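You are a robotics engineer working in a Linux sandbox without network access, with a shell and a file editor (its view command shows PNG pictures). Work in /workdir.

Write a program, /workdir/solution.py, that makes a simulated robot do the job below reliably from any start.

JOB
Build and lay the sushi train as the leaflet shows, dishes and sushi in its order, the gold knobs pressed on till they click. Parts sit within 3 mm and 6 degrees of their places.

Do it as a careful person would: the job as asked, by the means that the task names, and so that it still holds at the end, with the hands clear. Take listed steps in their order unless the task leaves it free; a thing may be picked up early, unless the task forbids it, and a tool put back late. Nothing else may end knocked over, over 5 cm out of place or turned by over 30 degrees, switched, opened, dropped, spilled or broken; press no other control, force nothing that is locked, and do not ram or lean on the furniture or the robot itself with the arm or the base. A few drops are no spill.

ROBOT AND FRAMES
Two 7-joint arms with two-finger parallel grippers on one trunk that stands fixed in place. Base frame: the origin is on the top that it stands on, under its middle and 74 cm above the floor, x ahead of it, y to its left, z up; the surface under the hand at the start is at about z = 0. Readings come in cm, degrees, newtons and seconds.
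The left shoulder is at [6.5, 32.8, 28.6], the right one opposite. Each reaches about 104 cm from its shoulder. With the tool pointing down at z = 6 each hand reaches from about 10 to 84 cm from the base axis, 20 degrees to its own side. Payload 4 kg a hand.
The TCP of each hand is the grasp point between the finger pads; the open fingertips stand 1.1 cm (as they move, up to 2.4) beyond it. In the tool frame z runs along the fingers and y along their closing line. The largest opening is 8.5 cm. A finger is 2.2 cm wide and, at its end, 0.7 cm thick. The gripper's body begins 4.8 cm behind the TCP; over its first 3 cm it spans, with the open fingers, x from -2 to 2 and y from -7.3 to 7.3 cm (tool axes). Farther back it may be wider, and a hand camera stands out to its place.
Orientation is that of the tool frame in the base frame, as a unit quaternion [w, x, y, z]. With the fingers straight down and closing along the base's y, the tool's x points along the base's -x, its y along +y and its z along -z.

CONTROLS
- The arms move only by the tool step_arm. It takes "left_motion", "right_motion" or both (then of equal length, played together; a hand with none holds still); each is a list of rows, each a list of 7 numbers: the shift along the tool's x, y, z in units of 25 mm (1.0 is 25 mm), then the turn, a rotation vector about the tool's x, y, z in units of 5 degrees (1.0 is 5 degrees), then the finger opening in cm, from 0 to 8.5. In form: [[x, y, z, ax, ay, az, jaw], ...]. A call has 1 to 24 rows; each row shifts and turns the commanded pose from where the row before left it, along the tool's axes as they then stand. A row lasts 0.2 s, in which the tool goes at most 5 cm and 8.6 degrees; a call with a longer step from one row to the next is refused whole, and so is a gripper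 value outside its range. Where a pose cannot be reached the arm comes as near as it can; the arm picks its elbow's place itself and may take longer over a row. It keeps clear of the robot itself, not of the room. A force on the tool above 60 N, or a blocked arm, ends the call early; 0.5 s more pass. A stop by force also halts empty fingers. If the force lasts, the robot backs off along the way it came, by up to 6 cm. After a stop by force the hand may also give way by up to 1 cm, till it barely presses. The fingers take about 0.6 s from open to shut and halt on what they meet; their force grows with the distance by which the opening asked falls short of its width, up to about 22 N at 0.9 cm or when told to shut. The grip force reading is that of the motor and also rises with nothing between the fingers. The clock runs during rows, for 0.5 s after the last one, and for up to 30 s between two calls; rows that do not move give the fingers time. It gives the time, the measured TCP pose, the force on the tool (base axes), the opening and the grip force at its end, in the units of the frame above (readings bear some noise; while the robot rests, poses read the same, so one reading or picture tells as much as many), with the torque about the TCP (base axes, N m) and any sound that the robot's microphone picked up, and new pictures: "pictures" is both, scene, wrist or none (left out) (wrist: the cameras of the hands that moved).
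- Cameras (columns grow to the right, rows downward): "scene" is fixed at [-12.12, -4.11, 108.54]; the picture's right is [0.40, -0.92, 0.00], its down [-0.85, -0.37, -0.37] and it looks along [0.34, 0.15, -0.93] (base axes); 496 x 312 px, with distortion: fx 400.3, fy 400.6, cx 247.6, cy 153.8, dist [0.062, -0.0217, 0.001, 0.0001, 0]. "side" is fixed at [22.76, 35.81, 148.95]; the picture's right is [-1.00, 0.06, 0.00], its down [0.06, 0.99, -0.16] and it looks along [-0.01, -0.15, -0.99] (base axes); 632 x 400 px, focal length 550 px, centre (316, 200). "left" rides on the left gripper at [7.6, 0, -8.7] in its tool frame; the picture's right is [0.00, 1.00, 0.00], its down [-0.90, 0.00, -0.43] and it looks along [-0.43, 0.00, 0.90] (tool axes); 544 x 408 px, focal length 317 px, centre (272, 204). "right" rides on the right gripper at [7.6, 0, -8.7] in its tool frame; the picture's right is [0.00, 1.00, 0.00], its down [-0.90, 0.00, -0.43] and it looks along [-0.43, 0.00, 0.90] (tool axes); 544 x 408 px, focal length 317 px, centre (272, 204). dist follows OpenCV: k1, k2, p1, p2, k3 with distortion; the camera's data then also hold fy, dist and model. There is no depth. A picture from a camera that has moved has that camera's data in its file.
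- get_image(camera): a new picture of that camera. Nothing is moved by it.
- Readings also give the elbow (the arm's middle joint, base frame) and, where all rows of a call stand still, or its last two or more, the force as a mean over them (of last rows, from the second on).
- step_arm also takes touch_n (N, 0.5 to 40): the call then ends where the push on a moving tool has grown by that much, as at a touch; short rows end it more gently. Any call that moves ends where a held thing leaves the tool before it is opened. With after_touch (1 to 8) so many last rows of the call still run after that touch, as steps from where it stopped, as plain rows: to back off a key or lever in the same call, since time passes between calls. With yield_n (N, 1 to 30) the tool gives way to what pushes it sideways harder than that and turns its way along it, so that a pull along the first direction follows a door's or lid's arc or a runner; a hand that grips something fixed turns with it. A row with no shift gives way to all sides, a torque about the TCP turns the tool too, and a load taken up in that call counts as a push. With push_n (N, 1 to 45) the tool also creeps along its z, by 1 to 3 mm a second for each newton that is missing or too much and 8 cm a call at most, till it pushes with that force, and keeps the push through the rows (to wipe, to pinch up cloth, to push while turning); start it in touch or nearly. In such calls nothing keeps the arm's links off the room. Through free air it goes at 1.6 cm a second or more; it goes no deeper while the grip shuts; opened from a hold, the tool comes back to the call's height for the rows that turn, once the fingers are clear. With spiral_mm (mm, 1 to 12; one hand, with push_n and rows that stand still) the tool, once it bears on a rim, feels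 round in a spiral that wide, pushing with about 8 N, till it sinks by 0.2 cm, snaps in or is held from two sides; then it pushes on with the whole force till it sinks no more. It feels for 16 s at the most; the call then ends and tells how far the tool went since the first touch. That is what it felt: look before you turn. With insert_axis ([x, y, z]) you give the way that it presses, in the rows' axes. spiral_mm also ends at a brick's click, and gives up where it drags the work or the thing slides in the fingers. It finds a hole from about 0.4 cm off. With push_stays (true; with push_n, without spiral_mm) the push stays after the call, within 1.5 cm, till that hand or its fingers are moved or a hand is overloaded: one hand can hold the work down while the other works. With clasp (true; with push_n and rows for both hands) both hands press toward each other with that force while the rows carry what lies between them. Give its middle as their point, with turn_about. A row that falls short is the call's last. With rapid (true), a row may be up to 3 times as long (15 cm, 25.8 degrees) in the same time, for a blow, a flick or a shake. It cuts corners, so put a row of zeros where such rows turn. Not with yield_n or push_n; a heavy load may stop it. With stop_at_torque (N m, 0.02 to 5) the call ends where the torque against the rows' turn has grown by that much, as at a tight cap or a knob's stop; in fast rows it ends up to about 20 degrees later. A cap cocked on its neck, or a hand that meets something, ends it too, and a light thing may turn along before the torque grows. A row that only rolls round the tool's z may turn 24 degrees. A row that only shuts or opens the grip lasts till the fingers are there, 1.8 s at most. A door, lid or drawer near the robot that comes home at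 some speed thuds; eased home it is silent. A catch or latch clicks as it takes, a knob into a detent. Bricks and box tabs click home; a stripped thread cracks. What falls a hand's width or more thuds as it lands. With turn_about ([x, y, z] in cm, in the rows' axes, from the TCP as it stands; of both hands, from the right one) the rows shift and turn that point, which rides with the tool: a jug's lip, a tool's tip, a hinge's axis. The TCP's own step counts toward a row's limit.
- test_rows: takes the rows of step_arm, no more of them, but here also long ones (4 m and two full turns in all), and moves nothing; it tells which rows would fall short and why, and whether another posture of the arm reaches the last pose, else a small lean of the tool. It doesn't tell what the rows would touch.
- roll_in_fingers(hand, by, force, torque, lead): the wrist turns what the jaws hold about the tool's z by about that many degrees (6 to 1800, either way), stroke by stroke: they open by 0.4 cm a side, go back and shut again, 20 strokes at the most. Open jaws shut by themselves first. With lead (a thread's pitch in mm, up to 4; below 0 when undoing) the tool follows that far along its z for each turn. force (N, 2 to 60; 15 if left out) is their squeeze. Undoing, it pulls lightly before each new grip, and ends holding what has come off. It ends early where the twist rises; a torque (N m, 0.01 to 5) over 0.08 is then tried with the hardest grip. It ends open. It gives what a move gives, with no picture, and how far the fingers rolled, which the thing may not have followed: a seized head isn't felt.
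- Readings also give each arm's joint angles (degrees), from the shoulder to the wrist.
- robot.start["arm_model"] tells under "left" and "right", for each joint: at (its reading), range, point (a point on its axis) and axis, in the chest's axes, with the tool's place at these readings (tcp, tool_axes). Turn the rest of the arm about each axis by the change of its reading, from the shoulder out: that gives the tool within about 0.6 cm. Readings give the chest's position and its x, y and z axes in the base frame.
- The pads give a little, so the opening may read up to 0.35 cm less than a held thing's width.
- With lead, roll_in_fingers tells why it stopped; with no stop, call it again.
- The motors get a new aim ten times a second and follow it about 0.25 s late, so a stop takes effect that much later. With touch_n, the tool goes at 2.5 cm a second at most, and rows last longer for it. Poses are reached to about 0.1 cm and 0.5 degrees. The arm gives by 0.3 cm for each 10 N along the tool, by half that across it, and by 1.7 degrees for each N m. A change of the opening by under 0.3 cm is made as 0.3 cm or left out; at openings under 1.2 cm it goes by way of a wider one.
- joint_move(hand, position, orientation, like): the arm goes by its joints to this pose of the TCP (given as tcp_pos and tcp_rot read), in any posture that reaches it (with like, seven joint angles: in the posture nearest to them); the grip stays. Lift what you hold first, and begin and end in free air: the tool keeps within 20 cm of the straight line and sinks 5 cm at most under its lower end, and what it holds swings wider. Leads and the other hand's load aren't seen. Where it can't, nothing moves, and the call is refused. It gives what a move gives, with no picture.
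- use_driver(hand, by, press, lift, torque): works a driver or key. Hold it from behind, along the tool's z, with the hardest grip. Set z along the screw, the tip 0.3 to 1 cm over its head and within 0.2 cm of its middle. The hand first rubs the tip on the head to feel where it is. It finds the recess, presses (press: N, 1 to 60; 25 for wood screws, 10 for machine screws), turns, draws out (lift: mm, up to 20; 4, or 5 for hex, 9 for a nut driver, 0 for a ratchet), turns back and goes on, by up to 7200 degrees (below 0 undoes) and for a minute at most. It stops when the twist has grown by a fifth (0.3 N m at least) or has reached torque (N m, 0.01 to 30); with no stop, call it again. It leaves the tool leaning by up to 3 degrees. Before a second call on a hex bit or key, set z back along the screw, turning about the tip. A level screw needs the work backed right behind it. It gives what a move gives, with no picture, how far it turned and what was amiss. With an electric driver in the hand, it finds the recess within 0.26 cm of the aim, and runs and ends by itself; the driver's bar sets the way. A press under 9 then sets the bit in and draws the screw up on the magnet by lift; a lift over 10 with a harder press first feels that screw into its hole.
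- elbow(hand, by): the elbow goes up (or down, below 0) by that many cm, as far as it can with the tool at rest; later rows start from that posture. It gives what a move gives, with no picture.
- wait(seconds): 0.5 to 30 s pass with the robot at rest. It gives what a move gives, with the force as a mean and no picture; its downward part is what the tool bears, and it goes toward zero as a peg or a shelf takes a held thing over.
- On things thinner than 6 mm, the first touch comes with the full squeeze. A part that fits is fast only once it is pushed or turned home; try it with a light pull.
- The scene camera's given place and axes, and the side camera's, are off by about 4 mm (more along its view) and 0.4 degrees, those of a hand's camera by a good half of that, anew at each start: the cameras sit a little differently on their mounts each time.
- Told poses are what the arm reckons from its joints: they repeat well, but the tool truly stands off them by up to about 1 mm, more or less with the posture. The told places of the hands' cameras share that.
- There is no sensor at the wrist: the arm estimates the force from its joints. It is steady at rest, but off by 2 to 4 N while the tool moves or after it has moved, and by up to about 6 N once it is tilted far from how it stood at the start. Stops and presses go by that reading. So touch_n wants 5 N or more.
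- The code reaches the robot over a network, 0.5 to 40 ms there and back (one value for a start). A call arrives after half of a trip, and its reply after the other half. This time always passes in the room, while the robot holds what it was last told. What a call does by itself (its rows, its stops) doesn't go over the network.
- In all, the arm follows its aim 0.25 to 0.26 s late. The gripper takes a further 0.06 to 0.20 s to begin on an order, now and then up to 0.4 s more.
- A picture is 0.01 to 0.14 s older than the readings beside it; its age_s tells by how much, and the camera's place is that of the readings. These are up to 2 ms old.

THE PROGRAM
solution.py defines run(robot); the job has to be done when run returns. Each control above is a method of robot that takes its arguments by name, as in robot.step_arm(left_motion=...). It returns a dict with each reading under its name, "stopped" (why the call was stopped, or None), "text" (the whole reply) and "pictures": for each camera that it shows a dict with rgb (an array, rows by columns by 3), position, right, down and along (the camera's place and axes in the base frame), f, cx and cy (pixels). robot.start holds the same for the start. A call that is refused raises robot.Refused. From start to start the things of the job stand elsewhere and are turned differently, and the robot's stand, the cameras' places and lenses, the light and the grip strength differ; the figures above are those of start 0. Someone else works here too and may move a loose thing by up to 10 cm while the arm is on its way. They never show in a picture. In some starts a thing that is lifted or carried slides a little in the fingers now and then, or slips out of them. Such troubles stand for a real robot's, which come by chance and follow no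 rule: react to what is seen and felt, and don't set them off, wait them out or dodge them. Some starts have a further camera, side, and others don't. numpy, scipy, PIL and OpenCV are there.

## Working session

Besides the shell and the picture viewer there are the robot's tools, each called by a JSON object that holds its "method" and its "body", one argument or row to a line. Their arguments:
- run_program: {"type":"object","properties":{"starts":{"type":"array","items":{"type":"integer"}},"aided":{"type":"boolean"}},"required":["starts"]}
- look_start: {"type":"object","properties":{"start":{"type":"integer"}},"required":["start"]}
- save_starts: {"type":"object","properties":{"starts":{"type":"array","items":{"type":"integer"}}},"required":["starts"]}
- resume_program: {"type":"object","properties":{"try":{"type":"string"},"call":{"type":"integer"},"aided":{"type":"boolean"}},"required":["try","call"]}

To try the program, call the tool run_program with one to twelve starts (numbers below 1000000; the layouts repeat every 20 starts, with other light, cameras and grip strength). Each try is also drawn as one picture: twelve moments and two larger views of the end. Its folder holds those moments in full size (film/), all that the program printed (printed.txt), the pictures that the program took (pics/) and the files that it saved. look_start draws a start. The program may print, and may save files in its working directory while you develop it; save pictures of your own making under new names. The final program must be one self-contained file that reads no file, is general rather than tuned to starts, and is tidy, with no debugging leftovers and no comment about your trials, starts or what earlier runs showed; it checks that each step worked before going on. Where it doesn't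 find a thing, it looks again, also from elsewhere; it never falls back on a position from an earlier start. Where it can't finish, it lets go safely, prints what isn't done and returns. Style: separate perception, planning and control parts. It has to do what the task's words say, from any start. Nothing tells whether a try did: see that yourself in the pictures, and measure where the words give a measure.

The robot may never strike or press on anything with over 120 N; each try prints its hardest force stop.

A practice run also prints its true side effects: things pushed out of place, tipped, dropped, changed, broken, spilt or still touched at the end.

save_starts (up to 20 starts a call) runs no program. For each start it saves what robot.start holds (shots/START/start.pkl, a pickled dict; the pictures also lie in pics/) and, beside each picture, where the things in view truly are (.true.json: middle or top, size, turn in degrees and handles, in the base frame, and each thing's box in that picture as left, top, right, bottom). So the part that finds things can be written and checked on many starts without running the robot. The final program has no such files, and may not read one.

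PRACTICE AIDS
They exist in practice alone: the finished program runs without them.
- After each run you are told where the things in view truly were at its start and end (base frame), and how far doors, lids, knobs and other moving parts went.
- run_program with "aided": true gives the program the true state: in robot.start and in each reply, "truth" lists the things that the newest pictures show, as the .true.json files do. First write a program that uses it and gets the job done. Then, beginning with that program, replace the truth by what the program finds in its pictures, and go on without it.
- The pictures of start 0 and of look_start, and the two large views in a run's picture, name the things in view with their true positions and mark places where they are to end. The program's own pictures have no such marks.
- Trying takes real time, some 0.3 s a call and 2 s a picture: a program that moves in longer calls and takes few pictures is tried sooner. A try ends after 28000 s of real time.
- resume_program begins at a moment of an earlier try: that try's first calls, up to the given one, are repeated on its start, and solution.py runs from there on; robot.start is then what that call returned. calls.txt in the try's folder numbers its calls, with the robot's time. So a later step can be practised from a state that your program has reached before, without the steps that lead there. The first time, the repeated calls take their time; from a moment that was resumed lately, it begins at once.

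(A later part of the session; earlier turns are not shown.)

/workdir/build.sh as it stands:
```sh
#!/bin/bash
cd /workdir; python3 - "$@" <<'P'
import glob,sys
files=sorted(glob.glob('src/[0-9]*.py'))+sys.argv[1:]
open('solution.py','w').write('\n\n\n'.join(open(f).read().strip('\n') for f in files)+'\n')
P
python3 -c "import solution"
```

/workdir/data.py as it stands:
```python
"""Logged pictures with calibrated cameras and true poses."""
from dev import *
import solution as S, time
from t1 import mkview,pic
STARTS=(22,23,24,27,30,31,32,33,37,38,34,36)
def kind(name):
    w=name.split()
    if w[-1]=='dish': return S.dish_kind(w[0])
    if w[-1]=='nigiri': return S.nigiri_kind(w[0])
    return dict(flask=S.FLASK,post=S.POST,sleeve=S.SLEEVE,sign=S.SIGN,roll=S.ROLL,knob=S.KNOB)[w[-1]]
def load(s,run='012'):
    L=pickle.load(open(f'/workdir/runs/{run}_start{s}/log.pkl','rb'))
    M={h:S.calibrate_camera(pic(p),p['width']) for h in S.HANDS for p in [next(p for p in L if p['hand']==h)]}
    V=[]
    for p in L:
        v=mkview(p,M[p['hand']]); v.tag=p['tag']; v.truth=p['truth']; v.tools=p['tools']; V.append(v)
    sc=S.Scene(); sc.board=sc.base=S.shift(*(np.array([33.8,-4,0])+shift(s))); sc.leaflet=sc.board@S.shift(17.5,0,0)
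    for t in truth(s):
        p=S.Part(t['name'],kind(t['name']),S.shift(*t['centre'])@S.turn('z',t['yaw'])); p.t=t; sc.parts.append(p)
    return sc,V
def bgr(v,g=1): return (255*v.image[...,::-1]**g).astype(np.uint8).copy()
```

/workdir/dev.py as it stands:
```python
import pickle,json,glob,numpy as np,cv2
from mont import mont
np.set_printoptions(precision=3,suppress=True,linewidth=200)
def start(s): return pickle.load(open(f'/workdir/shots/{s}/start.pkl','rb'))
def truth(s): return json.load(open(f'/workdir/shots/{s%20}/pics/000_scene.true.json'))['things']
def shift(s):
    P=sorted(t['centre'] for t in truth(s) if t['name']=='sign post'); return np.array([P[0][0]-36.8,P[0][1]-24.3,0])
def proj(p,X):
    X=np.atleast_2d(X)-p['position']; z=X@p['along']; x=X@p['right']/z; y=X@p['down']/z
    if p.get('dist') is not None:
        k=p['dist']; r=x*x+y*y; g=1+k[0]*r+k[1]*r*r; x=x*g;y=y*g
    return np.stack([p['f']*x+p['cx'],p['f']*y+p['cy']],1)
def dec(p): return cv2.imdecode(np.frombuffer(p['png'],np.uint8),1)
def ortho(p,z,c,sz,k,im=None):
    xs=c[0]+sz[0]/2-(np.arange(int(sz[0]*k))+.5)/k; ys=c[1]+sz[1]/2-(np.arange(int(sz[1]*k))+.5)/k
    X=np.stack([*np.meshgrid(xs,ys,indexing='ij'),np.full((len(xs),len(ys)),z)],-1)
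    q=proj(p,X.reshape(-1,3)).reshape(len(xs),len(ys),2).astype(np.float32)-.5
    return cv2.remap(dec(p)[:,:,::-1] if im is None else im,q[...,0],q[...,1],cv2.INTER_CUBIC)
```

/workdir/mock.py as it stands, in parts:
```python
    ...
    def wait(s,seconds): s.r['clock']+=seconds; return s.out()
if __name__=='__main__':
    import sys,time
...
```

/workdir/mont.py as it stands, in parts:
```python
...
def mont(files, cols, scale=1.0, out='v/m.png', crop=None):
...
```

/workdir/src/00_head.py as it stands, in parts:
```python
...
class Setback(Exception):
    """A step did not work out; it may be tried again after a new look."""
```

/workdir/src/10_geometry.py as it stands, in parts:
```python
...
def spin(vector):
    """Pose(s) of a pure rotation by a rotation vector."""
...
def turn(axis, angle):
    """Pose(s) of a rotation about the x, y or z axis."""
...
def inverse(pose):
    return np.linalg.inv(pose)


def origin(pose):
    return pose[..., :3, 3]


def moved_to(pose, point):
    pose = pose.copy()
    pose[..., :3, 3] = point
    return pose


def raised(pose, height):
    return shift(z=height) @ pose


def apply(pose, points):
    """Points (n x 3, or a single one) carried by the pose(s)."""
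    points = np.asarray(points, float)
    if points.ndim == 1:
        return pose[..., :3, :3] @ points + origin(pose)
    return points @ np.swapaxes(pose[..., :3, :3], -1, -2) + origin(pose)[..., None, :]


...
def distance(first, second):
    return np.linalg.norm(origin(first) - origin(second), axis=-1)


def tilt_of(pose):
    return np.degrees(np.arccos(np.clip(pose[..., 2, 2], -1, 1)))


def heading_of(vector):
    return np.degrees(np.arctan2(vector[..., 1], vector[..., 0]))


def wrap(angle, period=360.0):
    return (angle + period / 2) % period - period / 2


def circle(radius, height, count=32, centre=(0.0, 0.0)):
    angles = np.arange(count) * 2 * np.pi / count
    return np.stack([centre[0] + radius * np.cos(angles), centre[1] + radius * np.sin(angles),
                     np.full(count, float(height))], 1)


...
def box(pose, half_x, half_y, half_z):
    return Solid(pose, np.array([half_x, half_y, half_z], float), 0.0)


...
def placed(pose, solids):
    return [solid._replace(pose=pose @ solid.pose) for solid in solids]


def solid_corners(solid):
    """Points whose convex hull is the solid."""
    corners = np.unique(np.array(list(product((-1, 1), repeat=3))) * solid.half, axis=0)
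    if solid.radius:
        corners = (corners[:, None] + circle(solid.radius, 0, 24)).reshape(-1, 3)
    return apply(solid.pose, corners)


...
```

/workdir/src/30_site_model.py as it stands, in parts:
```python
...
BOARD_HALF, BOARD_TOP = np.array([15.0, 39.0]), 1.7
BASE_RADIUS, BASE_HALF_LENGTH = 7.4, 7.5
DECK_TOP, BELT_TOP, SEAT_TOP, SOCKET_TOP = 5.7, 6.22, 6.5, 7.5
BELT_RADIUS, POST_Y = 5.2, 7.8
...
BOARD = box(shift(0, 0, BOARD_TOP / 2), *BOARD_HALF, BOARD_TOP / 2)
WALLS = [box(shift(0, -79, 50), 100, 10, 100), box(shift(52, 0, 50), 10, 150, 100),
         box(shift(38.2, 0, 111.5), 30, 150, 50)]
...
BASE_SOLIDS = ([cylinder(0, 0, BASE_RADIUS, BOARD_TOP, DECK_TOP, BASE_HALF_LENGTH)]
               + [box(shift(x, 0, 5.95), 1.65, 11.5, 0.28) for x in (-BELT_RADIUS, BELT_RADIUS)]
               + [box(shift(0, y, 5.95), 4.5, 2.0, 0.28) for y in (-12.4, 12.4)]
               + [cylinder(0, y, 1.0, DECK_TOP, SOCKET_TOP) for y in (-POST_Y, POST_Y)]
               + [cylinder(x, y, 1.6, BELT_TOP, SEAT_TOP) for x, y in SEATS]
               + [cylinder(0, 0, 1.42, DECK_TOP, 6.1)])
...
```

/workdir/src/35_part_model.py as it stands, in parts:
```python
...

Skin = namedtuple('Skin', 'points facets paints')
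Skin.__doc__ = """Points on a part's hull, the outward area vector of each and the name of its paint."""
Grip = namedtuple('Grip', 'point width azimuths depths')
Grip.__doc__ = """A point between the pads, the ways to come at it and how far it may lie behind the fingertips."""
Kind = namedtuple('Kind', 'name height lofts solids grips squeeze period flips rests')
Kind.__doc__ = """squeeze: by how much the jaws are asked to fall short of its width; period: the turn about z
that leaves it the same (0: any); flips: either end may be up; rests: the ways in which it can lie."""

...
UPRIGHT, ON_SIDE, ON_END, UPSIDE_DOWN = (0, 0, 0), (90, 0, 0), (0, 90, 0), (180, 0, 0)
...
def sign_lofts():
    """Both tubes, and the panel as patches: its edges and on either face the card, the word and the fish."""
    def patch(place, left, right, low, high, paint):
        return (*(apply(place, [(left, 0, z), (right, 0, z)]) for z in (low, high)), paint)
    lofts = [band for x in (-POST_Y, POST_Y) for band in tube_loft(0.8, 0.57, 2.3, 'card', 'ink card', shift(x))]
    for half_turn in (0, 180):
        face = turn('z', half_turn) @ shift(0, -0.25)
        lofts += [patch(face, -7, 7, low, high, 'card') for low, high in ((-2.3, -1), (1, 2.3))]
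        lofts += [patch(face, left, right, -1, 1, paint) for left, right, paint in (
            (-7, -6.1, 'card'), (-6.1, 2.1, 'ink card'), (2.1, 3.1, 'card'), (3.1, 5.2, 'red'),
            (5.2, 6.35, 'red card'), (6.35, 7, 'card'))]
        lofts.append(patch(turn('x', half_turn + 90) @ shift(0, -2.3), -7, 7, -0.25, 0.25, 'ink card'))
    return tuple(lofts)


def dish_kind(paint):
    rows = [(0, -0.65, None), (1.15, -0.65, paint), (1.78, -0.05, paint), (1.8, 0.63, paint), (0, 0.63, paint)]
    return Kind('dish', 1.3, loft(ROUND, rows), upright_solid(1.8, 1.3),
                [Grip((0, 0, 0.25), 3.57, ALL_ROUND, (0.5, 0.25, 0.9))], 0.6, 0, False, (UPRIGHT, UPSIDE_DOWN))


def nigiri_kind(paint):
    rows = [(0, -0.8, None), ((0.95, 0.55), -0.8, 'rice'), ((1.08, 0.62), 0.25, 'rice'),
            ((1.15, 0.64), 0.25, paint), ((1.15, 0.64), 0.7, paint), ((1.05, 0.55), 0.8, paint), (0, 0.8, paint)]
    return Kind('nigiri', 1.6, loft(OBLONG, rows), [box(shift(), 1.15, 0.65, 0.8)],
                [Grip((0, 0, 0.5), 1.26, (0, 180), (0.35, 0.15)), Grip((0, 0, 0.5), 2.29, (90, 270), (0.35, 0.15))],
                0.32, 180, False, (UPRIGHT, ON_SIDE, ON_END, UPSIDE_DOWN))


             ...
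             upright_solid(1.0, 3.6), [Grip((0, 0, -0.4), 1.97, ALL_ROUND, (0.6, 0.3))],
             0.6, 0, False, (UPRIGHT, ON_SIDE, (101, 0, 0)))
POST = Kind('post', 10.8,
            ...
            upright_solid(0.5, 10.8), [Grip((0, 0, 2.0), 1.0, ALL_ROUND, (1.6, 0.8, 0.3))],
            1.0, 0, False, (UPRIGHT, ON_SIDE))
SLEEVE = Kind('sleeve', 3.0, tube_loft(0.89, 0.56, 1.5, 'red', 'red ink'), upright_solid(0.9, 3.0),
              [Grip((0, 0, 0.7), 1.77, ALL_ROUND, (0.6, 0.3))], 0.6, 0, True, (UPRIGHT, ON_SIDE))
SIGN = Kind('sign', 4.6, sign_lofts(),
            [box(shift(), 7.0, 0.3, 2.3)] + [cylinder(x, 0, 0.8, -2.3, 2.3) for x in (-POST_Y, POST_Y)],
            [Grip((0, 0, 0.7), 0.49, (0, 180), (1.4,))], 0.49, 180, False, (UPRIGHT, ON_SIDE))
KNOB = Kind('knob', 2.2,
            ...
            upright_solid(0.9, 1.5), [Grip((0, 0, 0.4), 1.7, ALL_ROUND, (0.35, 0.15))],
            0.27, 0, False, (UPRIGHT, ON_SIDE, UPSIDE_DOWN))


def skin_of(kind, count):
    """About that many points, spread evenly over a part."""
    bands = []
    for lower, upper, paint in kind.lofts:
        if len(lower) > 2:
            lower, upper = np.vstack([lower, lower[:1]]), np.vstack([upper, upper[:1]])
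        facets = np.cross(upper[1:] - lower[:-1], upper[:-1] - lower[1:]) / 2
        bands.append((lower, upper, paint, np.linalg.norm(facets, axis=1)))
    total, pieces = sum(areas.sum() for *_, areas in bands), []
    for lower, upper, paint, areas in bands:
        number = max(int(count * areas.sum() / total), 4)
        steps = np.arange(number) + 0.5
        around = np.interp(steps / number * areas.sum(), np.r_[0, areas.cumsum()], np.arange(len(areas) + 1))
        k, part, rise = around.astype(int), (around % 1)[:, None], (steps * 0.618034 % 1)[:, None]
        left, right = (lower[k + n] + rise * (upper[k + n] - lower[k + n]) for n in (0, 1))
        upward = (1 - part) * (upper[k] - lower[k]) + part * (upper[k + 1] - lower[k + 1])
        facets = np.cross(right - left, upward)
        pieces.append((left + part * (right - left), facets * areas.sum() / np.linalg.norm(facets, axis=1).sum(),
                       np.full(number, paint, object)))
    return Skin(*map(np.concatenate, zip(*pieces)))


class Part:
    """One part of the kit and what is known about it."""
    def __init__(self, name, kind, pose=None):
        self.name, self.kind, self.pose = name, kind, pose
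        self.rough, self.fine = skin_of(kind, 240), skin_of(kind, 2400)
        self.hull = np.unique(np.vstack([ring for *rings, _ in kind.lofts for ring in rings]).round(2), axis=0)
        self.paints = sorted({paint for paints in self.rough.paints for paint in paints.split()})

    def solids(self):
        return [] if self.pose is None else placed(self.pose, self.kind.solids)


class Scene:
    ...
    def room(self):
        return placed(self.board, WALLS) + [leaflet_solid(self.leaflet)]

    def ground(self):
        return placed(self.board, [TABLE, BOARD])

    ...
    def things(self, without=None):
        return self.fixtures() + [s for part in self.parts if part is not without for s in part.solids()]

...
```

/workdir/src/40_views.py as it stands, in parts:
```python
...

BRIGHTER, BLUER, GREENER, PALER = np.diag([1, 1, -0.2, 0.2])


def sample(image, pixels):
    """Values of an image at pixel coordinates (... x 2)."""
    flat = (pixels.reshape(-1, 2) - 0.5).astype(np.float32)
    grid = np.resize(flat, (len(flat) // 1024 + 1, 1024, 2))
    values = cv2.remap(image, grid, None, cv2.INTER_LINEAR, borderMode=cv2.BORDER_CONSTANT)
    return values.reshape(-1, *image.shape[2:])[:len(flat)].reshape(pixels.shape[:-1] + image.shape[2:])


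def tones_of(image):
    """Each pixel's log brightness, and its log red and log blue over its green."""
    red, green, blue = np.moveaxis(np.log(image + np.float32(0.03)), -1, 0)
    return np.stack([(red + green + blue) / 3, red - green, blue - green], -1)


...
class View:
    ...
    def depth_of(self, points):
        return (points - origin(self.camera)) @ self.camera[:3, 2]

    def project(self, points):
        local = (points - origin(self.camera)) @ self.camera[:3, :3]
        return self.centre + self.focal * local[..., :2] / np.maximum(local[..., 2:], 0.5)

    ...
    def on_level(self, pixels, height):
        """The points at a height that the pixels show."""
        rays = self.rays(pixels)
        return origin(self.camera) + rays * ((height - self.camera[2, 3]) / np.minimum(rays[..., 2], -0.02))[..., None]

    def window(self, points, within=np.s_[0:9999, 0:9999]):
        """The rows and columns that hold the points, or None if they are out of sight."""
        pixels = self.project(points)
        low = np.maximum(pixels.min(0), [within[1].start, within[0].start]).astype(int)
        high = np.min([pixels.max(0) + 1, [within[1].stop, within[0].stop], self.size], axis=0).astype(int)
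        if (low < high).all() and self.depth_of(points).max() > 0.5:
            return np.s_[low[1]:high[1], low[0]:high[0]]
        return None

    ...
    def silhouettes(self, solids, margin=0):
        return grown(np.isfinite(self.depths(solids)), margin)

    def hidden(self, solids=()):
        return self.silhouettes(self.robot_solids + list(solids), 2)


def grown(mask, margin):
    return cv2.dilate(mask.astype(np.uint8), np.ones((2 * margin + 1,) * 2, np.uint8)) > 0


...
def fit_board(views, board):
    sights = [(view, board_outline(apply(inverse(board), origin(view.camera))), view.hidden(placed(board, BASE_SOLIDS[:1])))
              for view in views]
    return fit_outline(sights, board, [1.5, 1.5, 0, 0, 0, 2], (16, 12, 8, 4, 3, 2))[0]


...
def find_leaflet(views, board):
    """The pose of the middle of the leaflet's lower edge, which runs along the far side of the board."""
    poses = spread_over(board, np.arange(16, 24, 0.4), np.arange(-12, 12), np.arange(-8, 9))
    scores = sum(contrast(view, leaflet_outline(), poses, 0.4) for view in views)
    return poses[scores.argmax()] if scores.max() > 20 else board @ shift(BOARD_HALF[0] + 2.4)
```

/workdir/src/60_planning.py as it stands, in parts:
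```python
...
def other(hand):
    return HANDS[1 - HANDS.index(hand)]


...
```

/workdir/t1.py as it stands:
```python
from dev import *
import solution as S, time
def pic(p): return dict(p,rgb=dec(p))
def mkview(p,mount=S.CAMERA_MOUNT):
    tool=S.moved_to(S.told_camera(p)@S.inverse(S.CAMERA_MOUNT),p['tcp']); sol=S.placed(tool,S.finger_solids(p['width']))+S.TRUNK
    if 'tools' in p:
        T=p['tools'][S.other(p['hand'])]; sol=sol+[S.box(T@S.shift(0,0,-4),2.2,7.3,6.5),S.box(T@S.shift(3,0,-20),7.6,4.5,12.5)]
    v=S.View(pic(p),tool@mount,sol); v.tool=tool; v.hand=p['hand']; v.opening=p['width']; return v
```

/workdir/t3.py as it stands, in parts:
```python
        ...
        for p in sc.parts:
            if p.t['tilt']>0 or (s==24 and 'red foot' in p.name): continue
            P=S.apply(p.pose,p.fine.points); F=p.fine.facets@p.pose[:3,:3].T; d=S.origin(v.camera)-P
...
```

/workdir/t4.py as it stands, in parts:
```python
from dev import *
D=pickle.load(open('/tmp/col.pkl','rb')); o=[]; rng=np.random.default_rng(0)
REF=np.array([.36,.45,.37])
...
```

```bash
cd /workdir && cat > gmm.py <<'E'
"""Fit the colour table from gathered pixels and write it into src/45_paints.py."""
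from dev import *
import sys,re
D=pickle.load(open(sys.argv[1],'rb')); rng=np.random.default_rng(0); REF=np.array([.36,.45,.37])
for a,b in (('red dish','red'),('white dish','white')):
    if a in D: D[b]=D[b]+D.pop(a)
def tones(px):
    l=np.log(px+.03); return np.c_[l.mean(1),l[:,0]-l[:,1],l[:,2]-l[:,1]]
def logp(X,m,C):
    L=np.linalg.cholesky(C); z=np.linalg.solve(L,(X-m).T); return -.5*(z*z).sum(0)-np.log(np.diag(L)).sum()-2.757
def em(X,K):
    q=np.argsort(np.argsort(X[:,0]))*K//len(X); R=np.eye(K)[q]
    for it in range(60):
        M=[np.average(X,0,R[:,k]) for k in range(K)]; C=[np.cov(X.T,aweights=R[:,k]+1e-9)+np.diag([.1,.018,.018])**2 for k in range(K)]
        P=np.exp([logp(X,m,c) for m,c in zip(M,C)]).T/K; R=P/(P.sum(1,keepdims=True)+.02)
    return M,C,np.log(P.sum(1)+.02).mean()
rows=[]
for m,data in D.items():
    if not data: continue
    n=int(np.median([len(p) for *_,p in data]))
    X=tones(np.concatenate([p[rng.integers(0,len(p),min(max(n,200),1500,3*len(p)))]*REF/ref for s,h,ref,p in data]))
    if m=='board': X=X[X[:,1]<-.02-.05*(X[:,0]>-2)]
    if m=='table': X=X[(X[:,2]<-.25)|(X[:,0]<-2)]
    M,C,ll=em(X,3); print(m,len(X),round(ll,2),end='; ')
    t=[', '.join(str(int(round(100*x))) for x in np.r_[mu,np.linalg.cholesky(c)[np.tril_indices(3)]]) for mu,c in zip(M,C)]
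    pad=' '*(len(m)+9); rows.append(f"    '{m}': (({t[0]}), ({t[1]}),\n{pad}({t[2]})),")
s=open('src/45_paints.py').read(); i=s.index('PAINTS = {'); j=s.index('}\n',i)
open('src/45_paints.py','w').write(s[:i]+'PAINTS = {\n'+'\n'.join(sorted(rows))+'\n'+s[j:])
E
cat > src/45_paints.py <<'E'
# ======================================================================================
# Perception: colours
# ======================================================================================

# Each paint is a mix of Gaussians over tones (see tones_of) in shade, light and gloss: in hundredths, the
# mean and the lower triangle of the covariance's Cholesky factor, with the board balanced to BOARD_COLOUR.
PAINTS = {
}
BOARD_COLOUR = np.array([0.36, 0.45, 0.37])
TONE_AXES = (np.arange(-3.5, 0.45, 0.1), np.arange(-1.2, 2.6, 0.02), np.arange(-2.2, 1.0, 0.02))
SURE = 3.0


@lru_cache(maxsize=None)
def paint_table(paints):
    """The log density of any of these paints, for each cell of the grid of tones."""
    if ' ' in paints:
        return np.max([paint_table(paint) for paint in paints.split()], axis=0)
    density = 0.004
    for row in np.float32(PAINTS[paints]) / 100:
        light, red, blue = (np.float32(axis) - mean for axis, mean in zip(np.ix_(*TONE_AXES), row))
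        light = light / row[3]
        red = (red - row[4] * light) / row[5]
        blue = (blue - row[6] * light - row[7] * red) / row[8]
        density = density + (1 + (light ** 2 + red ** 2 + blue ** 2) / 12) ** -7.5 / (45 * row[3] * row[5] * row[8])
    return np.log(density).ravel()


def white_balance(views, board):
    """Gains that bring the lit board, in views of one camera, to its known colour."""
    seen = [view.image[view.silhouettes([box(raised(board, BOARD_TOP), *(BOARD_HALF - 1), 0.01)])
                       & ~view.hidden(placed(board, BASE_SOLIDS[:1]))][::7] for view in views]
    seen = np.concatenate(seen)
    if len(seen) < 500:
        raise Setback('too little of the board is seen to judge colours')
    tones = tones_of(seen)
    return BOARD_COLOUR / np.percentile(seen[np.abs(tones[:, 1] - np.median(tones[:, 1])) < 0.12], 70, axis=0)


class Sight:
    """A view read in terms of paints, with what the empty work place would show in it."""

    def __init__(self, view, gains, scene):
        self.view = view
        tones = np.moveaxis(tones_of(view.image * np.float32(gains)), -1, 0)
        steps = [np.rint((tone - axis[0]) / (axis[1] - axis[0])).astype(int) for tone, axis in zip(tones, TONE_AXES)]
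        self.cells = np.ravel_multi_index(steps, [len(axis) for axis in TONE_AXES], 'clip')
        board, fixtures = view.depths(placed(scene.board, [BOARD])), view.depths(scene.fixtures())
        self.depths = np.min([board, fixtures, view.depths(view.robot_solids)], axis=0)
        clutter = view.silhouettes(scene.room() + view.robot_solids, 2)
        board, fixtures = np.isfinite(board), np.isfinite(fixtures) | view.silhouettes(placed(scene.board, [LABEL]))
        self.background = np.full(self.cells.shape, -9, np.float32)
        for zone, paints in ((~board, 'table'), (board, 'board'), (fixtures, 'wood card white ink'),
                             (view.silhouettes(scene.room()), 'white card ink'),
                             (view.silhouettes(view.robot_solids), 'black white ink')):
            self.explain(self.background, self.cells, grown(zone, 2), paints)

    @staticmethod
    def explain(background, cells, zone, paints):
        background[zone] = np.maximum(background[zone], paint_table(paints)[cells[zone]])

    def evidence(self, paints, others=(), window=WHOLE):
        """Maps of how much each pixel speaks for each paint, and the depth of what may hide a part."""
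        cells, background, depths = self.cells[window], self.background[window].copy(), self.depths[window]
        for part in others:
            if self.view.window(apply(part.pose, part.hull), window):
                covered = self.view.depths(part.solids(), window)
                self.explain(background, cells, grown(np.isfinite(covered), 2), part.paints)
                depths = np.minimum(depths, covered)
        return [np.clip(paint_table(paint)[cells] - background, -SURE, SURE) for paint in paints], depths
E
sed -i '/clutter = view.silhouettes/d' src/45_paints.py
cat > src/50_finding.py <<'E'
# ======================================================================================
# Perception: finding the parts
# ======================================================================================

Match = namedtuple('Match', 'pose score area')
Match.__doc__ = """score: the evidence summed over the pixels that the part would cover; area: their number."""

RANDOM = np.random.default_rng(0)
FLAT, LEANING = np.array([1, 1, 0, 0, 0, 1.0]), np.array([1, 1, 0, 1, 1, 1.0])


def quality(match):
    """Near 1 where all that is seen of a part looks like it, and enough is seen; below 0 where it is not there."""
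    return match.score / SURE / (match.area + 120)


class Judge:
    """Scores poses of one part, near a given place, against what some sights show."""

    def __init__(self, part, sights, scene, centre, slack=2.0):
        self.part, self.scene, self.windows = part, scene, []
        others = [other for other in scene.parts if other is not part and other.pose is not None]
        space = solid_corners(box(shift(*centre), *[part.radius + slack] * 2, min(part.radius, 5.5) + 1))
        for sight in sights:
            window = sight.view.window(space)
            if window and sight.view.depth_of(centre) < 45:
                maps, depths = sight.evidence(part.surfaces, others, window)
                maps = np.pad([cv2.GaussianBlur(values, (0, 0), 1.0) for values in maps], ((0, 0), (1, 1), (1, 1)))
                corner = np.array([window[1].start, window[0].start])
                self.windows.append((sight.view, corner - 1, maps, np.pad(depths + 0.15, 1)))

    def scores(self, poses, skin):
        scores, areas = np.zeros((2, len(poses)))
        for view, corner, maps, depths in self.windows:
            to_camera = inverse(view.camera) @ poses
            eyes = np.float32(origin(inverse(to_camera)))
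            facing = eyes @ skin.facets.T - (skin.facets * skin.points).sum(1)
            front = facing.max(0) > 0
            x, y, z = np.moveaxis(np.float32(to_camera[:, :3]) @ np.c_[skin.points, skin.points[:, 0] * 0 + 1][front].T, 1, 0)
            scale = np.float32(view.focal) / np.maximum(z, 1)
            columns, rows = (np.clip(across * scale + np.float32(middle), 0, size - 1).astype(np.int32)
                             for across, middle, size in zip((x, y), view.centre - corner, depths.shape[::-1]))
            cells = rows * depths.shape[1] + columns
            pixels = np.maximum(facing[:, front], 0) * scale ** 3 / view.focal * (z < depths.take(cells))
            scores += (pixels * maps.take(cells + skin.surfaces[front] * depths.size)).sum(1)
            areas += pixels.sum(1)
        return scores, areas

    def settled(self, poses):
        """The poses let down onto what lies beneath them."""
        points = apply(poses, self.part.hull)
        return raised(poses, (self.scene.level(points, 0.12) - points[..., 2]).max(-1))

    def refine(self, pose, spread, skin, rounds=7, settle=True, axes=np.eye(4), stiffness=0.0):
        """The best match near a pose, by the cross-entropy method.

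        spread: how far to search in shifts along, and turns about, the axes; stiffness: the share of the
        best possible score that a change by the whole spread costs.
        """
        def posed(changes):
            changes = changes * spread
            turned = axes @ spin(changes[:, 3:]) @ axes.T @ moved_to(pose, 0)
            poses = moved_to(turned, origin(pose) + apply(axes, changes[:, :3]))
            return self.settled(poses) if settle else poses

        mean, covariance = np.zeros(6), np.eye(6)
        for _ in range(rounds):
            noise = RANDOM.normal(size=(12 + 4 * np.count_nonzero(spread), 6)) @ np.linalg.cholesky(covariance).T
            changes = (mean + np.vstack([noise, -noise])) * (spread != 0)
            scores, areas = self.scores(posed(changes), skin)
            best = changes[np.argsort(stiffness * SURE * areas.max() * (changes ** 2).sum(1) - scores)[:len(changes) // 5]]
            covariance = 0.3 * covariance + 0.7 * (best - mean).T @ (best - mean) / len(best) + 1e-6 * np.eye(6)
            mean = best.mean(0)
        poses = posed(mean[None])
        return Match(poses[0], *np.ravel(self.scores(poses, self.part.fine)))

    def search_spread(self, reach, angle):
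        """A spread for refine; a part that is the same all round need not turn about its own axis."""
        return np.array([reach] * 3 + [min(angle, angle * 3 / self.part.radius)] * 3)

    def near_step(self, pose):
        """Whether the part could be leaning on the edge of something."""
        points = apply(pose, self.part.hull)
        return np.ptp(self.scene.level((points[:, None] + circle(0.5, 0, 4)).reshape(-1, 3))) > 0

    def best_of(self, poses, tries=2):
        """The best match that grows from these resting poses; beside an edge the part may also lean."""
        part, poses = self.part, self.settled(poses)
        scores, matches = self.scores(poses, part.rough)[0], []
        for _ in range(tries):
            pose = poses[scores.argmax()]
            matches.append(self.refine(pose, self.search_spread(0.4, 15) * FLAT, part.rough, 5))
            scores[(np.abs(poses - pose)[:, :3, 2].max(1) < 0.7) & (distance(poses, pose) < 1.5)] = -np.inf
        match = max(matches, key=lambda match: match.score)
        if self.near_step(match.pose) and quality(match) > -0.3:
            leaning = self.leaning(match.pose)
            match = leaning if leaning.score > match.score + 0.05 * SURE * match.area else match
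        return match

    def leaning(self, pose):
        limit = 80 if self.part.kind.name == 'dish' else 0
        tilt, heading = np.array(list(product(np.linspace(0, limit, limit // 16 + 1), range(0, 360, 30)))).T
        turns = turn('z', heading) @ turn('y', tilt) if limit else moved_to(pose, 0)[None]
        places = origin(pose) + np.vstack([np.zeros(3), circle(0.6, 0, 6)])
        poses = self.settled(np.concatenate([moved_to(turns, place) for place in places]))
        order = np.argsort(-self.scores(poses, self.part.rough)[0])[:3]
        return max((self.refine(poses[k], self.search_spread(0.3, 12) * LEANING, self.part.rough) for k in order),
                   key=lambda match: match.score)


def resting_turns(part):
    """All ways in which a part may lie on a level surface, in steps of its heading."""
    step = 20 if part.radius < 3 else 4
    return np.concatenate([turn('z', np.arange(0, 360, step) if part.kind.period or rest[0] % 180 else np.zeros(1)) @ spin(rest)
                           for rest in part.kind.rests])


def sightings(part, sights, scene, count=5):
    """Sets of resting poses, one for each spot of the sights where one of the part's marks may be seen."""
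    others = [other for other in scene.parts if other is not part and other.pose is not None]
    found = []
    for mark, paint, size in part.kind.marks:
        spots = []
        for sight in sights:
            (values,), _ = sight.evidence([paint], others)
            width = int(size * sight.view.focal / (sight.view.camera[2, 3] - 2)) | 1
            values = cv2.GaussianBlur(cv2.blur(values, (width, width)), (0, 0), 1 + width / 6)
            rows, columns = np.nonzero((values == cv2.dilate(values, np.ones((width + 8,) * 2))) & (values > 0.1 * SURE))
            for pixel, value in zip(np.c_[columns, rows] + 0.5, values[rows, columns]):
                place = sight.view.on_level(pixel, 2.5)
                if (np.abs(apply(inverse(scene.board), place)[:2]) < SEARCH_HALF).all():
                    spots.append((value, place, sight.view, pixel))
        kept, turns = [], resting_turns(part)
        for _, place, view, pixel in sorted(spots, key=lambda spot: -spot[0]):
            if len(kept) < count and all(np.linalg.norm(place - earlier) > 1.5 for earlier in kept):
                kept.append(place)
                offsets, poses = apply(turns, mark), []
                for level in (0.0, BOARD_TOP, DECK_TOP):
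                    heights = level + offsets[:, 2] - apply(turns, part.hull)[..., 2].min(1)
                    level_poses = moved_to(turns, view.on_level(pixel, heights) - offsets)
                    beneath = scene.level(apply(level_poses, part.hull))
                    poses.append(level_poses[(np.abs(beneath - level) < 0.6).any(1)])
                found.append(np.concatenate(poses))
    return [poses for poses in found if len(poses)]


def find_part(part, sights, scene):
    """The best match for a part anywhere in the sights, or None."""
    matches = []
    for poses in sightings(part, sights, scene):
        places = origin(poses)
        centre = (places.min(0) + places.max(0)) / 2
        matches.append(Judge(part, sights, scene, centre, 1.5 + np.abs(places - centre).max()).best_of(poses))
    return max(matches, key=quality, default=None)
E
python3 - <<'P'
s=open('/workdir/src/40_views.py').read()
s=s.replace("within=np.s_[0:9999, 0:9999]","within=WHOLE").replace("BRIGHTER, BLUER, GREENER, PALER = np.diag([1, 1, -0.2, 0.2])\n","BRIGHTER, BLUER, GREENER, PALER = np.diag([1, 1, -0.2, 0.2])\nWHOLE = np.s_[0:9999, 0:9999]\n")
open('/workdir/src/40_views.py','w').write(s)
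s=open('/workdir/src/30_site_model.py').read()
s=s.replace("WALLS = [","LABEL = box(shift(-13.5, 31, BOARD_TOP), 1.3, 6.1, 0.01)\nWALLS = [").replace("BASE_RADIUS, BASE_HALF","SEARCH_HALF = np.array([30.0, 52.0])\nBASE_RADIUS, BASE_HALF")
open('/workdir/src/30_site_model.py','w').write(s)
s=open('/workdir/src/35_part_model.py').read()
s=s.replace("'points facets paints'","'points facets surfaces'").replace("the name of its paint.","the number of its surface.")
s=s.replace("period flips rests')","period flips rests marks')").replace('''the ways in which it can lie."""''','''the ways in which it can lie;
marks: the place, paint and size of spots by which it is noticed."""''')
s=s.replace("0.6, 0, False, (UPRIGHT, UPSIDE_DOWN))","0.6, 0, False, (UPRIGHT, UPSIDE_DOWN),\n                [((0, 0, 0), paint, 1.8)])")
s=s.replace("(UPRIGHT, ON_SIDE, ON_END, UPSIDE_DOWN))","(UPRIGHT, ON_SIDE, ON_END, UPSIDE_DOWN), [((0, 0, 0.5), paint, 0.7)])")
s=s.replace("(UPRIGHT, ON_SIDE, (101, 0, 0)))","(UPRIGHT, ON_SIDE, (101, 0, 0)),\n             [((0, 0, 1.4), 'white', 0.7), ((0, 0, -0.5), 'soy', 1.0)])")
s=s.replace("            1.0, 0, False, (UPRIGHT, ON_SIDE))\nSLEEVE","            1.0, 0, False, (UPRIGHT, ON_SIDE), [((0, 0, 5), 'wood', 0.7), ((0, 0, -3.5), 'ink', 0.6)])\nSLEEVE")
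s=s.replace("0.6, 0, True, (UPRIGHT, ON_SIDE))","0.6, 0, True, (UPRIGHT, ON_SIDE),\n              [((0, 0, 0), 'red', 1.4)])")
s=s.replace("0.49, 180, False, (UPRIGHT, ON_SIDE))","0.49, 180, False, (UPRIGHT, ON_SIDE),\n            [((POST_Y, 0, 2.3), 'ink', 0.7), ((4.2, 0, 0), 'red', 1.0)])")
s=s.replace("            1.0, 0, False, (UPRIGHT, ON_SIDE))\nROLL","            1.0, 0, False, (UPRIGHT, ON_SIDE), [((0, 0, 0), 'gold', 1.4)])\nROLL")
s=s.replace("(UPRIGHT, ON_SIDE, UPSIDE_DOWN))","(UPRIGHT, ON_SIDE, UPSIDE_DOWN), [((0, 0, 0.7), 'rice', 1.0), ((0, 0, 0), 'nori', 0.9)])")
s=s.replace('''def skin_of(kind, count):
    """About that many points, spread evenly over a part."""''','''def skin_of(kind, surfaces, spacing):
    """Points spread evenly over a part, about that far apart; on a large part they are sparser."""''')
s=s.replace("max(int(count * areas.sum() / total), 4)","max(int(areas.sum() / spacing ** 2 * min(1, 80 / total)), 5)")
s=s.replace('''                       np.full(number, paint, object)))
    return Skin(*map(np.concatenate, zip(*pieces)))''','''                       np.full(number, surfaces.index(paint))))
    points, facets, numbers = map(np.concatenate, zip(*pieces))
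    return Skin(np.float32(points), np.float32(facets), np.int32(numbers))''')
old=s[s.index("        self.rough, self.fine ="):s.index("    def solids(self):")]
s=s.replace(old,'''        self.surfaces = sorted({paints for *_, paints in kind.lofts})
        self.paints = ' '.join(sorted(set(' '.join(self.surfaces).split())))
        self.rough, self.fine = (skin_of(kind, self.surfaces, spacing) for spacing in (0.3, 0.1))
        rings = [ring[::1 + len(ring) // 24] for *rings, _ in kind.lofts for ring in rings]
        rods = [np.linspace(low, high, int(np.linalg.norm(high - low) * 1.5) + 2) for lower, upper, _ in kind.lofts
                for low, high in (lower[:2], *zip(lower[::6], upper[::6])) if np.linalg.norm(high - low) > 2]
        self.hull = np.unique(np.vstack(rings + rods).round(2), axis=0)
        self.radius = np.linalg.norm(self.hull, axis=1).max()

''')
open('/workdir/src/35_part_model.py','w').write(s)
import pickle,numpy as np
D=pickle.load(open('/tmp/col.pkl','rb')); D['ink']=D['ink']*8+D['nori'][:3]; pickle.dump(D,open('/tmp/col1.pkl','wb'))
P
python3 gmm.py /tmp/col1.pkl; ./build.sh; sed -n 6,20p src/45_paints.py
cat > t6.py <<'E'
"""Survey test: find all parts without truth."""
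from data import *
import sys
from multiprocessing import Pool
ORDER=['sign','dish','post','sleeve','flask','nigiri','knob','roll']
KN=pickle.load(open('knobs.pkl','rb'))
def setup(s):
    sc,V=load(s); W=[v for v in V if v.tag in('start','survey')]
    sc.board=S.fit_board(W,sc.board); sc.leaflet=S.find_leaflet(W,sc.board); sc.base=S.moved_to(np.eye(4),S.origin(sc.board))
    G={h:S.white_balance([v for v in W if v.hand==h],sc.board) for h in S.HANDS}
    for v in V: v.gains=G[v.hand]
    for k in range(2):
        p=S.Part('knob',S.KNOB); p.t=dict(name='knob',centre=KN[s][k%len(KN[s])],tilt=0,yaw=0); sc.parts.append(p)
    return sc,V,W
def err(sc,p,pose):
    t=min((q.t for q in sc.parts if q.name==p.name),key=lambda t:np.linalg.norm(t['centre']-S.origin(pose)))
    tl=S.tilt_of(pose); tl=min(tl,180-tl) if p.kind.flips else tl
    return S.origin(pose)-t['centre'],tl-t['tilt'],S.wrap(S.heading_of(pose[:3,0])-t['yaw'],180) if p.kind.period else 0,t
def one(s):
    sc,V,W=setup(s); t0=time.time(); SS=[S.Sight(v,v.gains,sc) for v in W]; out=[]; qs=[]
    for p in sc.parts: p.pose=None
    for p in sorted(sc.parts,key=lambda p:ORDER.index(p.kind.name)):
        m=S.find_part(p,SS,sc)
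        if m is None: out.append(p.name+' NONE'); continue
        d,dt,dy,t=err(sc,p,m.pose); q=S.quality(m); qs.append((p.name,q))
        if q>.15: p.pose=m.pose
        if np.linalg.norm(d)>.45 or abs(dt)>12 or abs(dy)>10 or q<.4: out.append(f"{p.name} q{q:.2f} d{d.round(1)} tilt{t['tilt']}{dt:+.0f} yaw{dy:+.0f}")
    pickle.dump([p.pose for p in sc.parts],open(f'/tmp/found{s}.pkl','wb'))
    return f'{s} {time.time()-t0:.0f}s '+'; '.join(out)
if __name__=='__main__':
    cv2.setNumThreads(0)
    with Pool(2) as P:
        for r in P.imap(one,[int(a) for a in sys.argv[1:]] or STARTS): print(r)
E
export OMP_NUM_THREADS=1 OPENBLAS_NUM_THREADS=1; time python3 t6.py
```

```text
board 35384 5.15; table 35812 3.93; ink 4272 1.31; wood 18000 3.18; red 30000 -0.04; white 28340 3.82; soy 4015 0.8; beetroot 17859 2.11; carrot 16070 1.19; rice 9074 2.93; cucumber 15210 2.31; egg 10356 2.38; nori 3640 1.5; green 16500 1.93; black 13500 2.83; card 10500 2.17; blue 10500 1.74; gold 25599 1.29; # mean and the lower triangle of the covariance's Cholesky factor, with the board balanced to BOARD_COLOUR.
PAINTS = {
    'beetroot': ((-174, 113, 41, 42, -34, 24, -16, 19, 7), (-116, 113, 56, 16, -9, 17, -6, 12, 3),
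                 (-74, 61, 22, 23, -17, 11, -9, 6, 2)),
    'black': ((-217, 10, -9, 55, 0, 7, -3, -3, 8), (-163, 8, -4, 29, -2, 3, 0, 0, 4),
              (-89, 4, -4, 47, -2, 3, 0, 0, 3)),
    'blue': ((-177, -46, 43, 38, 1, 13, -6, -6, 6), (-89, -46, 36, 27, 12, 9, -5, -3, 3),
             (-82, -22, 22, 53, 11, 7, -10, -5, 3)),
    'board': ((-165, -25, -26, 37, 1, 4, 4, 0, 4), (-92, -21, -19, 16, 0, 2, 1, 0, 2),
              (-92, -21, -19, 16, 0, 2, 1, 0, 2)),
    'card': ((-174, 35, -78, 32, -2, 8, 6, -7, 10), (-135, 28, -69, 26, -3, 5, 6, -8, 7),
             (-103, 23, -55, 26, -1, 3, 5, -3, 6)),
    'carrot': ((-138, 83, -130, 37, -13, 8, 16, -15, 21), (-85, 65, -110, 16, -3, 6, 15, -6, 17),
               (-57, 50, -60, 21, -10, 11, 15, -7, 11)),
    'cucumber': ((-171, -58, -135, 31, 6, 7, 11, 11, 12), (-125, -54, -122, 16, 2, 4, 5, 8, 7),
22 6s sign post q0.36 d[-0.   0.1  0. ] tilt0+0 yaw+0; knob q0.68 d[-21.5  34.3  -1.8] tilt0+90 yaw+0; knob q0.66 d[-0.1 -0.2 -0.1] tilt0+90 yaw+0
23 6s sign post q0.32 d[-0.   0.1  0. ] tilt0+0 yaw+0; red post sleeve q0.41 d[-0.3  0.4 -0.6] tilt0+90 yaw+0
24 8s slip-on sushi sign q0.17 d[ 1.  -0.2  0. ] tilt90-0 yaw+0; knob q0.71 d[-3.9 -1.1 -0. ] tilt0+0 yaw+0; seaweed roll q0.35 d[-5.  28.7  0.1] tilt0+90 yaw+0
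27 5s mini soy flask q0.56 d[ 25.2 -36.1   1.7] tilt0+0 yaw+0; knob q0.58 d[-0.1 -0.1 -0.1] tilt0+90 yaw+0; seaweed roll q0.68 d[-0.3 27.9  0.2] tilt0+107 yaw+0
30 5s sign post q0.39 d[0.1 0.  0. ] tilt0+0 yaw+0; egg nigiri q0.57 d[-0.   0.3  0.6] tilt0+0 yaw+1
31 5s cucumber nigiri q0.05 d[24.4 26.5  0. ] tilt90-0 yaw-42
32 5s black footed dish q0.77 d[-0.2  0.1 -0.1] tilt0+180 yaw+0; sign post q0.38 d[0. 0. 0.] tilt0+0 yaw+0; seaweed roll q0.42 d[-4.1 44.2  2. ] tilt0+148 yaw+0
33 6s mini soy flask q0.39 d[ 23.2 -48.7   2.6] tilt101-101 yaw+0; carrot nigiri q0.67 d[ 0.2 -0.   0.2] tilt0+27 yaw+4; seaweed roll q0.48 d[ 5.2 32.2  0.3] tilt0+131 yaw+0
37 5s mini soy flask q0.42 d[ 25.6 -25.9   0.8] tilt0+94 yaw+0; egg nigiri q0.35 d[ 8.  60.5  1.9] tilt90-90 yaw+44; knob q0.49 d[-0.1 -0.1 -0.1] tilt0+90 yaw+0; seaweed roll q0.69 d[-25.8  31.3   1.9] tilt90+40 yaw+0
38 5s mini soy flask q0.42 d[24.4 -8.5  1.7] tilt90-0 yaw+0; egg nigiri q0.39 d[-0.   0.1  0. ] tilt90-0 yaw-4; knob q0.74 d[ 3.9 -9.8 -0. ] tilt0+0 yaw+0
34 6s black footed dish q0.63 d[-0.3 -0.   0.6] tilt33+45 yaw+0; sign post q0.36 d[-0.1  0.1  0. ] tilt0+0 yaw+0; sign post q0.34 d[-0.  0.  0.] tilt0+0 yaw+0; egg nigiri q0.67 d[-0.1 -0.   0.3] tilt0+18 yaw-2
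36 6s black footed dish q0.73 d[-0.1 -0.4 -0.1] tilt0+180 yaw+0; sign post q0.35 d[-0.  0.  0.] tilt0+0 yaw+0; seaweed roll q0.49 d[ 1.3 26.6 -0.1] tilt0+180 yaw+0
real	0m44.368s
user	1m23.304s
sys	0m1.155s
```

```bash
cd /workdir && python3 - <<'P'
import pickle,numpy as np
K=pickle.load(open('knobs.pkl','rb'))
from data import *
for s,d in ((24,(-3.9,-1.1,0)),(38,(3.9,-9.8,0))):
    if len(K[s])==1: K[s].append(K[s][0]+d)
pickle.dump(K,open('knobs.pkl','wb'))
P
cat > gt.py <<'E'
"""Reference poses (fitted near the truth) and colour samples."""
from t6 import *
from collections import defaultdict
def outline(im,v,p,pose,k=1,org=(0,0),col=(255,0,255)):
    for lo,up,_ in p.kind.lofts:
        if len(lo)>2 and np.ptp(up,axis=0).max()>.1: cv2.polylines(im,[np.int32(((v.project(S.apply(pose,up))-org)*k-.5)*8)],True,col,1,cv2.LINE_AA,3)
def crop(v,p,pose,half=44,k=2,text='',draw=True):
    c=v.project(S.origin(pose)).astype(int); im=cv2.getRectSubPix(bgr(v,.75),(2*half,2*half),(c[0]-.5,c[1]-.5)); im=cv2.resize(im,None,fx=k,fy=k,interpolation=cv2.INTER_CUBIC)
    if draw:
        o=im.copy(); outline(o,v,p,pose,k,c-half); im=cv2.addWeighted(im,.45,o,.55,0)
    cv2.putText(im,text,(0,10),0,.38,(255,255,255)); return im
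def gather(D,s,sc,V,rng):
    for v in V:
        ref=S.BOARD_COLOUR/v.gains; hid=v.hidden(sc.room()); parts=v.silhouettes([x for p in sc.parts if p.pose is not None for x in p.solids()],3)
        fx=v.silhouettes(sc.fixtures()+S.placed(sc.board,[S.LABEL])); bd=v.silhouettes(sc.ground()[1:]); close=S.grown(parts|fx,14)|(S.grown(bd,14)&S.grown(~bd,14))
        X=v.on_level(np.stack(np.meshgrid(*map(np.arange,v.size)),-1)+.5,0)-S.origin(sc.board); near=(np.abs(X[...,0])<24)&(np.abs(X[...,1])<48)
        free=~S.grown(hid,3)&~parts
        for m,mask in (('board',~S.grown(~bd|fx,3)),('table',~S.grown(bd|fx,3)&near),('fixture',~S.grown(~fx,1))):
            for mk,n in ((mask&free&close,20),(mask&free&~close,120)):
                px=v.image[mk]
                if len(px): D[m,v.hand].append(px[rng.integers(0,len(px),len(px)//n+1)])
        for p in sc.parts:
            if p.pose is None or (s==24 and 'red foot' in p.name): continue
            P=S.apply(p.pose,p.fine.points); F=p.fine.facets@p.pose[:3,:3].T; d=S.origin(v.camera)-P; dist=np.linalg.norm(d.mean(0))
            q=v.project(P)
            if dist>34 or not ((q>0)&(q<v.size-1)).all(1).any(): continue
            dep=v.depths(sc.things(p)+sc.ground()[1:]); ok=((F*d).sum(1)>0)&(S.sample(np.minimum(dep,99),q)>v.depth_of(P))&(S.sample(hid.astype(np.float32),q)==0)&((q>0)&(q<v.size-1)).all(1)
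            for n,m in enumerate(p.surfaces):
                if ' ' in m and m!='ink card': continue
                img=np.zeros(v.image.shape[:2],np.uint8); qq=q[ok&(p.fine.surfaces==n)].astype(int); img[qq[:,1],qq[:,0]]=1
                img=cv2.erode(cv2.morphologyEx(img,cv2.MORPH_CLOSE,np.ones((5,5))),np.ones((3,3))); px=v.image[img>0]
                if m=='ink card' and len(px)>30: px=px[px.sum(1)<np.percentile(px.sum(1),85)*.4]; m='ink'
                if len(px) and ' ' not in m: D[m,v.hand].append(px[rng.integers(0,len(px),min(len(px),500))])
def one(s):
    sc,V,W=setup(s); SS=[S.Sight(v,v.gains,sc) for v in V]; ims=[]; log=[]
    for p in sc.parts: p.pose=S.shift(*p.t['centre'])@S.turn('z',p.t['yaw']) if p.t['tilt']==0 else None
    for p in sc.parts:
        t=p.t; J=S.Judge(p,SS,sc,np.array(t['centre']),1)
        if t['tilt']==0: m=J.refine(p.pose,np.array([.1,.1,0,0,0,1*(p.kind.period>0)]),p.fine,5,False)
        else:
            R=S.turn('z',np.arange(0,360,10.))@S.turn('x',t['tilt'])
            if p.kind is S.SIGN: R=S.turn('z',t['yaw']+np.array([0,180.]*2))@S.turn('y',np.array([1,1,-1,-1])*(10 if t['tilt']<45 else 6*(t['centre'][2]>1.2)))@S.turn('x',90*(t['tilt']>45))
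            P=S.moved_to(R,t['centre']); P=P[J.scores(P,p.rough)[0].argmax()]; a=1.5 if p.kind is S.SIGN else 4
            m=J.refine(P,np.array([.12,.12,.06,a,a,a]),p.fine,8,False,stiffness=.004)
            for v in V:
                if v.tag==p.name and np.abs(v.project(S.origin(m.pose))-[272,188]).max()<25 and p.kind is not S.SIGN: ims.append(crop(v,p,m.pose,text=f"{s} q{S.quality(m):.2f} t{t['tilt']}/{S.tilt_of(m.pose):.0f}"))
        p.pose=m.pose; log.append((s,p.name,t['tilt'],S.origin(m.pose)-t['centre'],S.quality(m)))
    pickle.dump([p.pose for p in sc.parts],open(f'/workdir/runs/012_start{s}/gt.pkl','wb'))
    D=defaultdict(list); gather(D,s,sc,V,np.random.default_rng(0)); G={v.hand:v.gains for v in V}
    return {k:(s,k[1],S.BOARD_COLOUR/G[k[1]],np.concatenate(px)) for k,px in D.items()},ims,log
if __name__=='__main__':
    cv2.setNumThreads(0); D=defaultdict(list); I=[]; LG=[]
    with Pool(2) as P:
        for d,ims,log in P.imap(one,STARTS):
            I+=ims; LG+=log
            for k,r in d.items(): D[k[0]].append(r)
    pickle.dump(dict(D),open('/workdir/col2.pkl','wb')); mont(I,11,1)
    for n in sorted({l[1] for l in LG}):
        d=np.array([l[3] for l in LG if l[1]==n]); q=[l[4] for l in LG if l[1]==n]; print(n,d.mean(0).round(2),d.std(0).round(2),'q',np.percentile(q,[0,50]).round(2))
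E
export OMP_NUM_THREADS=1 OPENBLAS_NUM_THREADS=1; time python3 gt.py
```

```text
beetroot nigiri [0.   0.02 0.  ] [0.06 0.05 0.  ] q [0.75 0.87]
black footed dish [-0.01 -0.02 -0.  ] [0.08 0.08 0.02] q [0.48 0.68]
blue footed dish [-0.01 -0.    0.  ] [0.03 0.05 0.01] q [0.57 0.84]
carrot nigiri [-0.01  0.02  0.  ] [0.04 0.06 0.  ] q [0.76 0.87]
cucumber nigiri [-0.01 -0.01 -0.  ] [0.06 0.06 0.  ] q [0.43 0.83]
egg nigiri [-0.01 -0.   -0.  ] [0.06 0.08 0.01] q [0.38 0.83]
green footed dish [ 0.03 -0.02  0.  ] [0.05 0.06 0.01] q [0.7  0.93]
knob [-0.04 -0.04  0.  ] [0.04 0.06 0.  ] q [0.63 0.78]
mini soy flask [ 0.02  0.02 -0.01] [0.08 0.08 0.03] q [0.41 0.56]
red footed dish [0.03 0.02 0.01] [0.06 0.05 0.02] q [0.39 0.95]
red post sleeve [ 0.03  0.02 -0.  ] [0.06 0.04 0.01] q [0.74 0.9 ]
seaweed roll [ 0.05  0.02 -0.  ] [0.04 0.09 0.  ] q [0.05 0.75]
sign post [-0.    0.04  0.  ] [0.06 0.04 0.  ] q [0.   0.53]
slip-on sushi sign [ 0.   -0.02 -0.01] [0.06 0.05 0.01] q [0.01 0.51]
white footed dish [0. 0. 0.] [0.05 0.05 0.  ] q [0.76 0.91]
real	0m29.619s
user	0m56.696s
sys	0m1.339s
```

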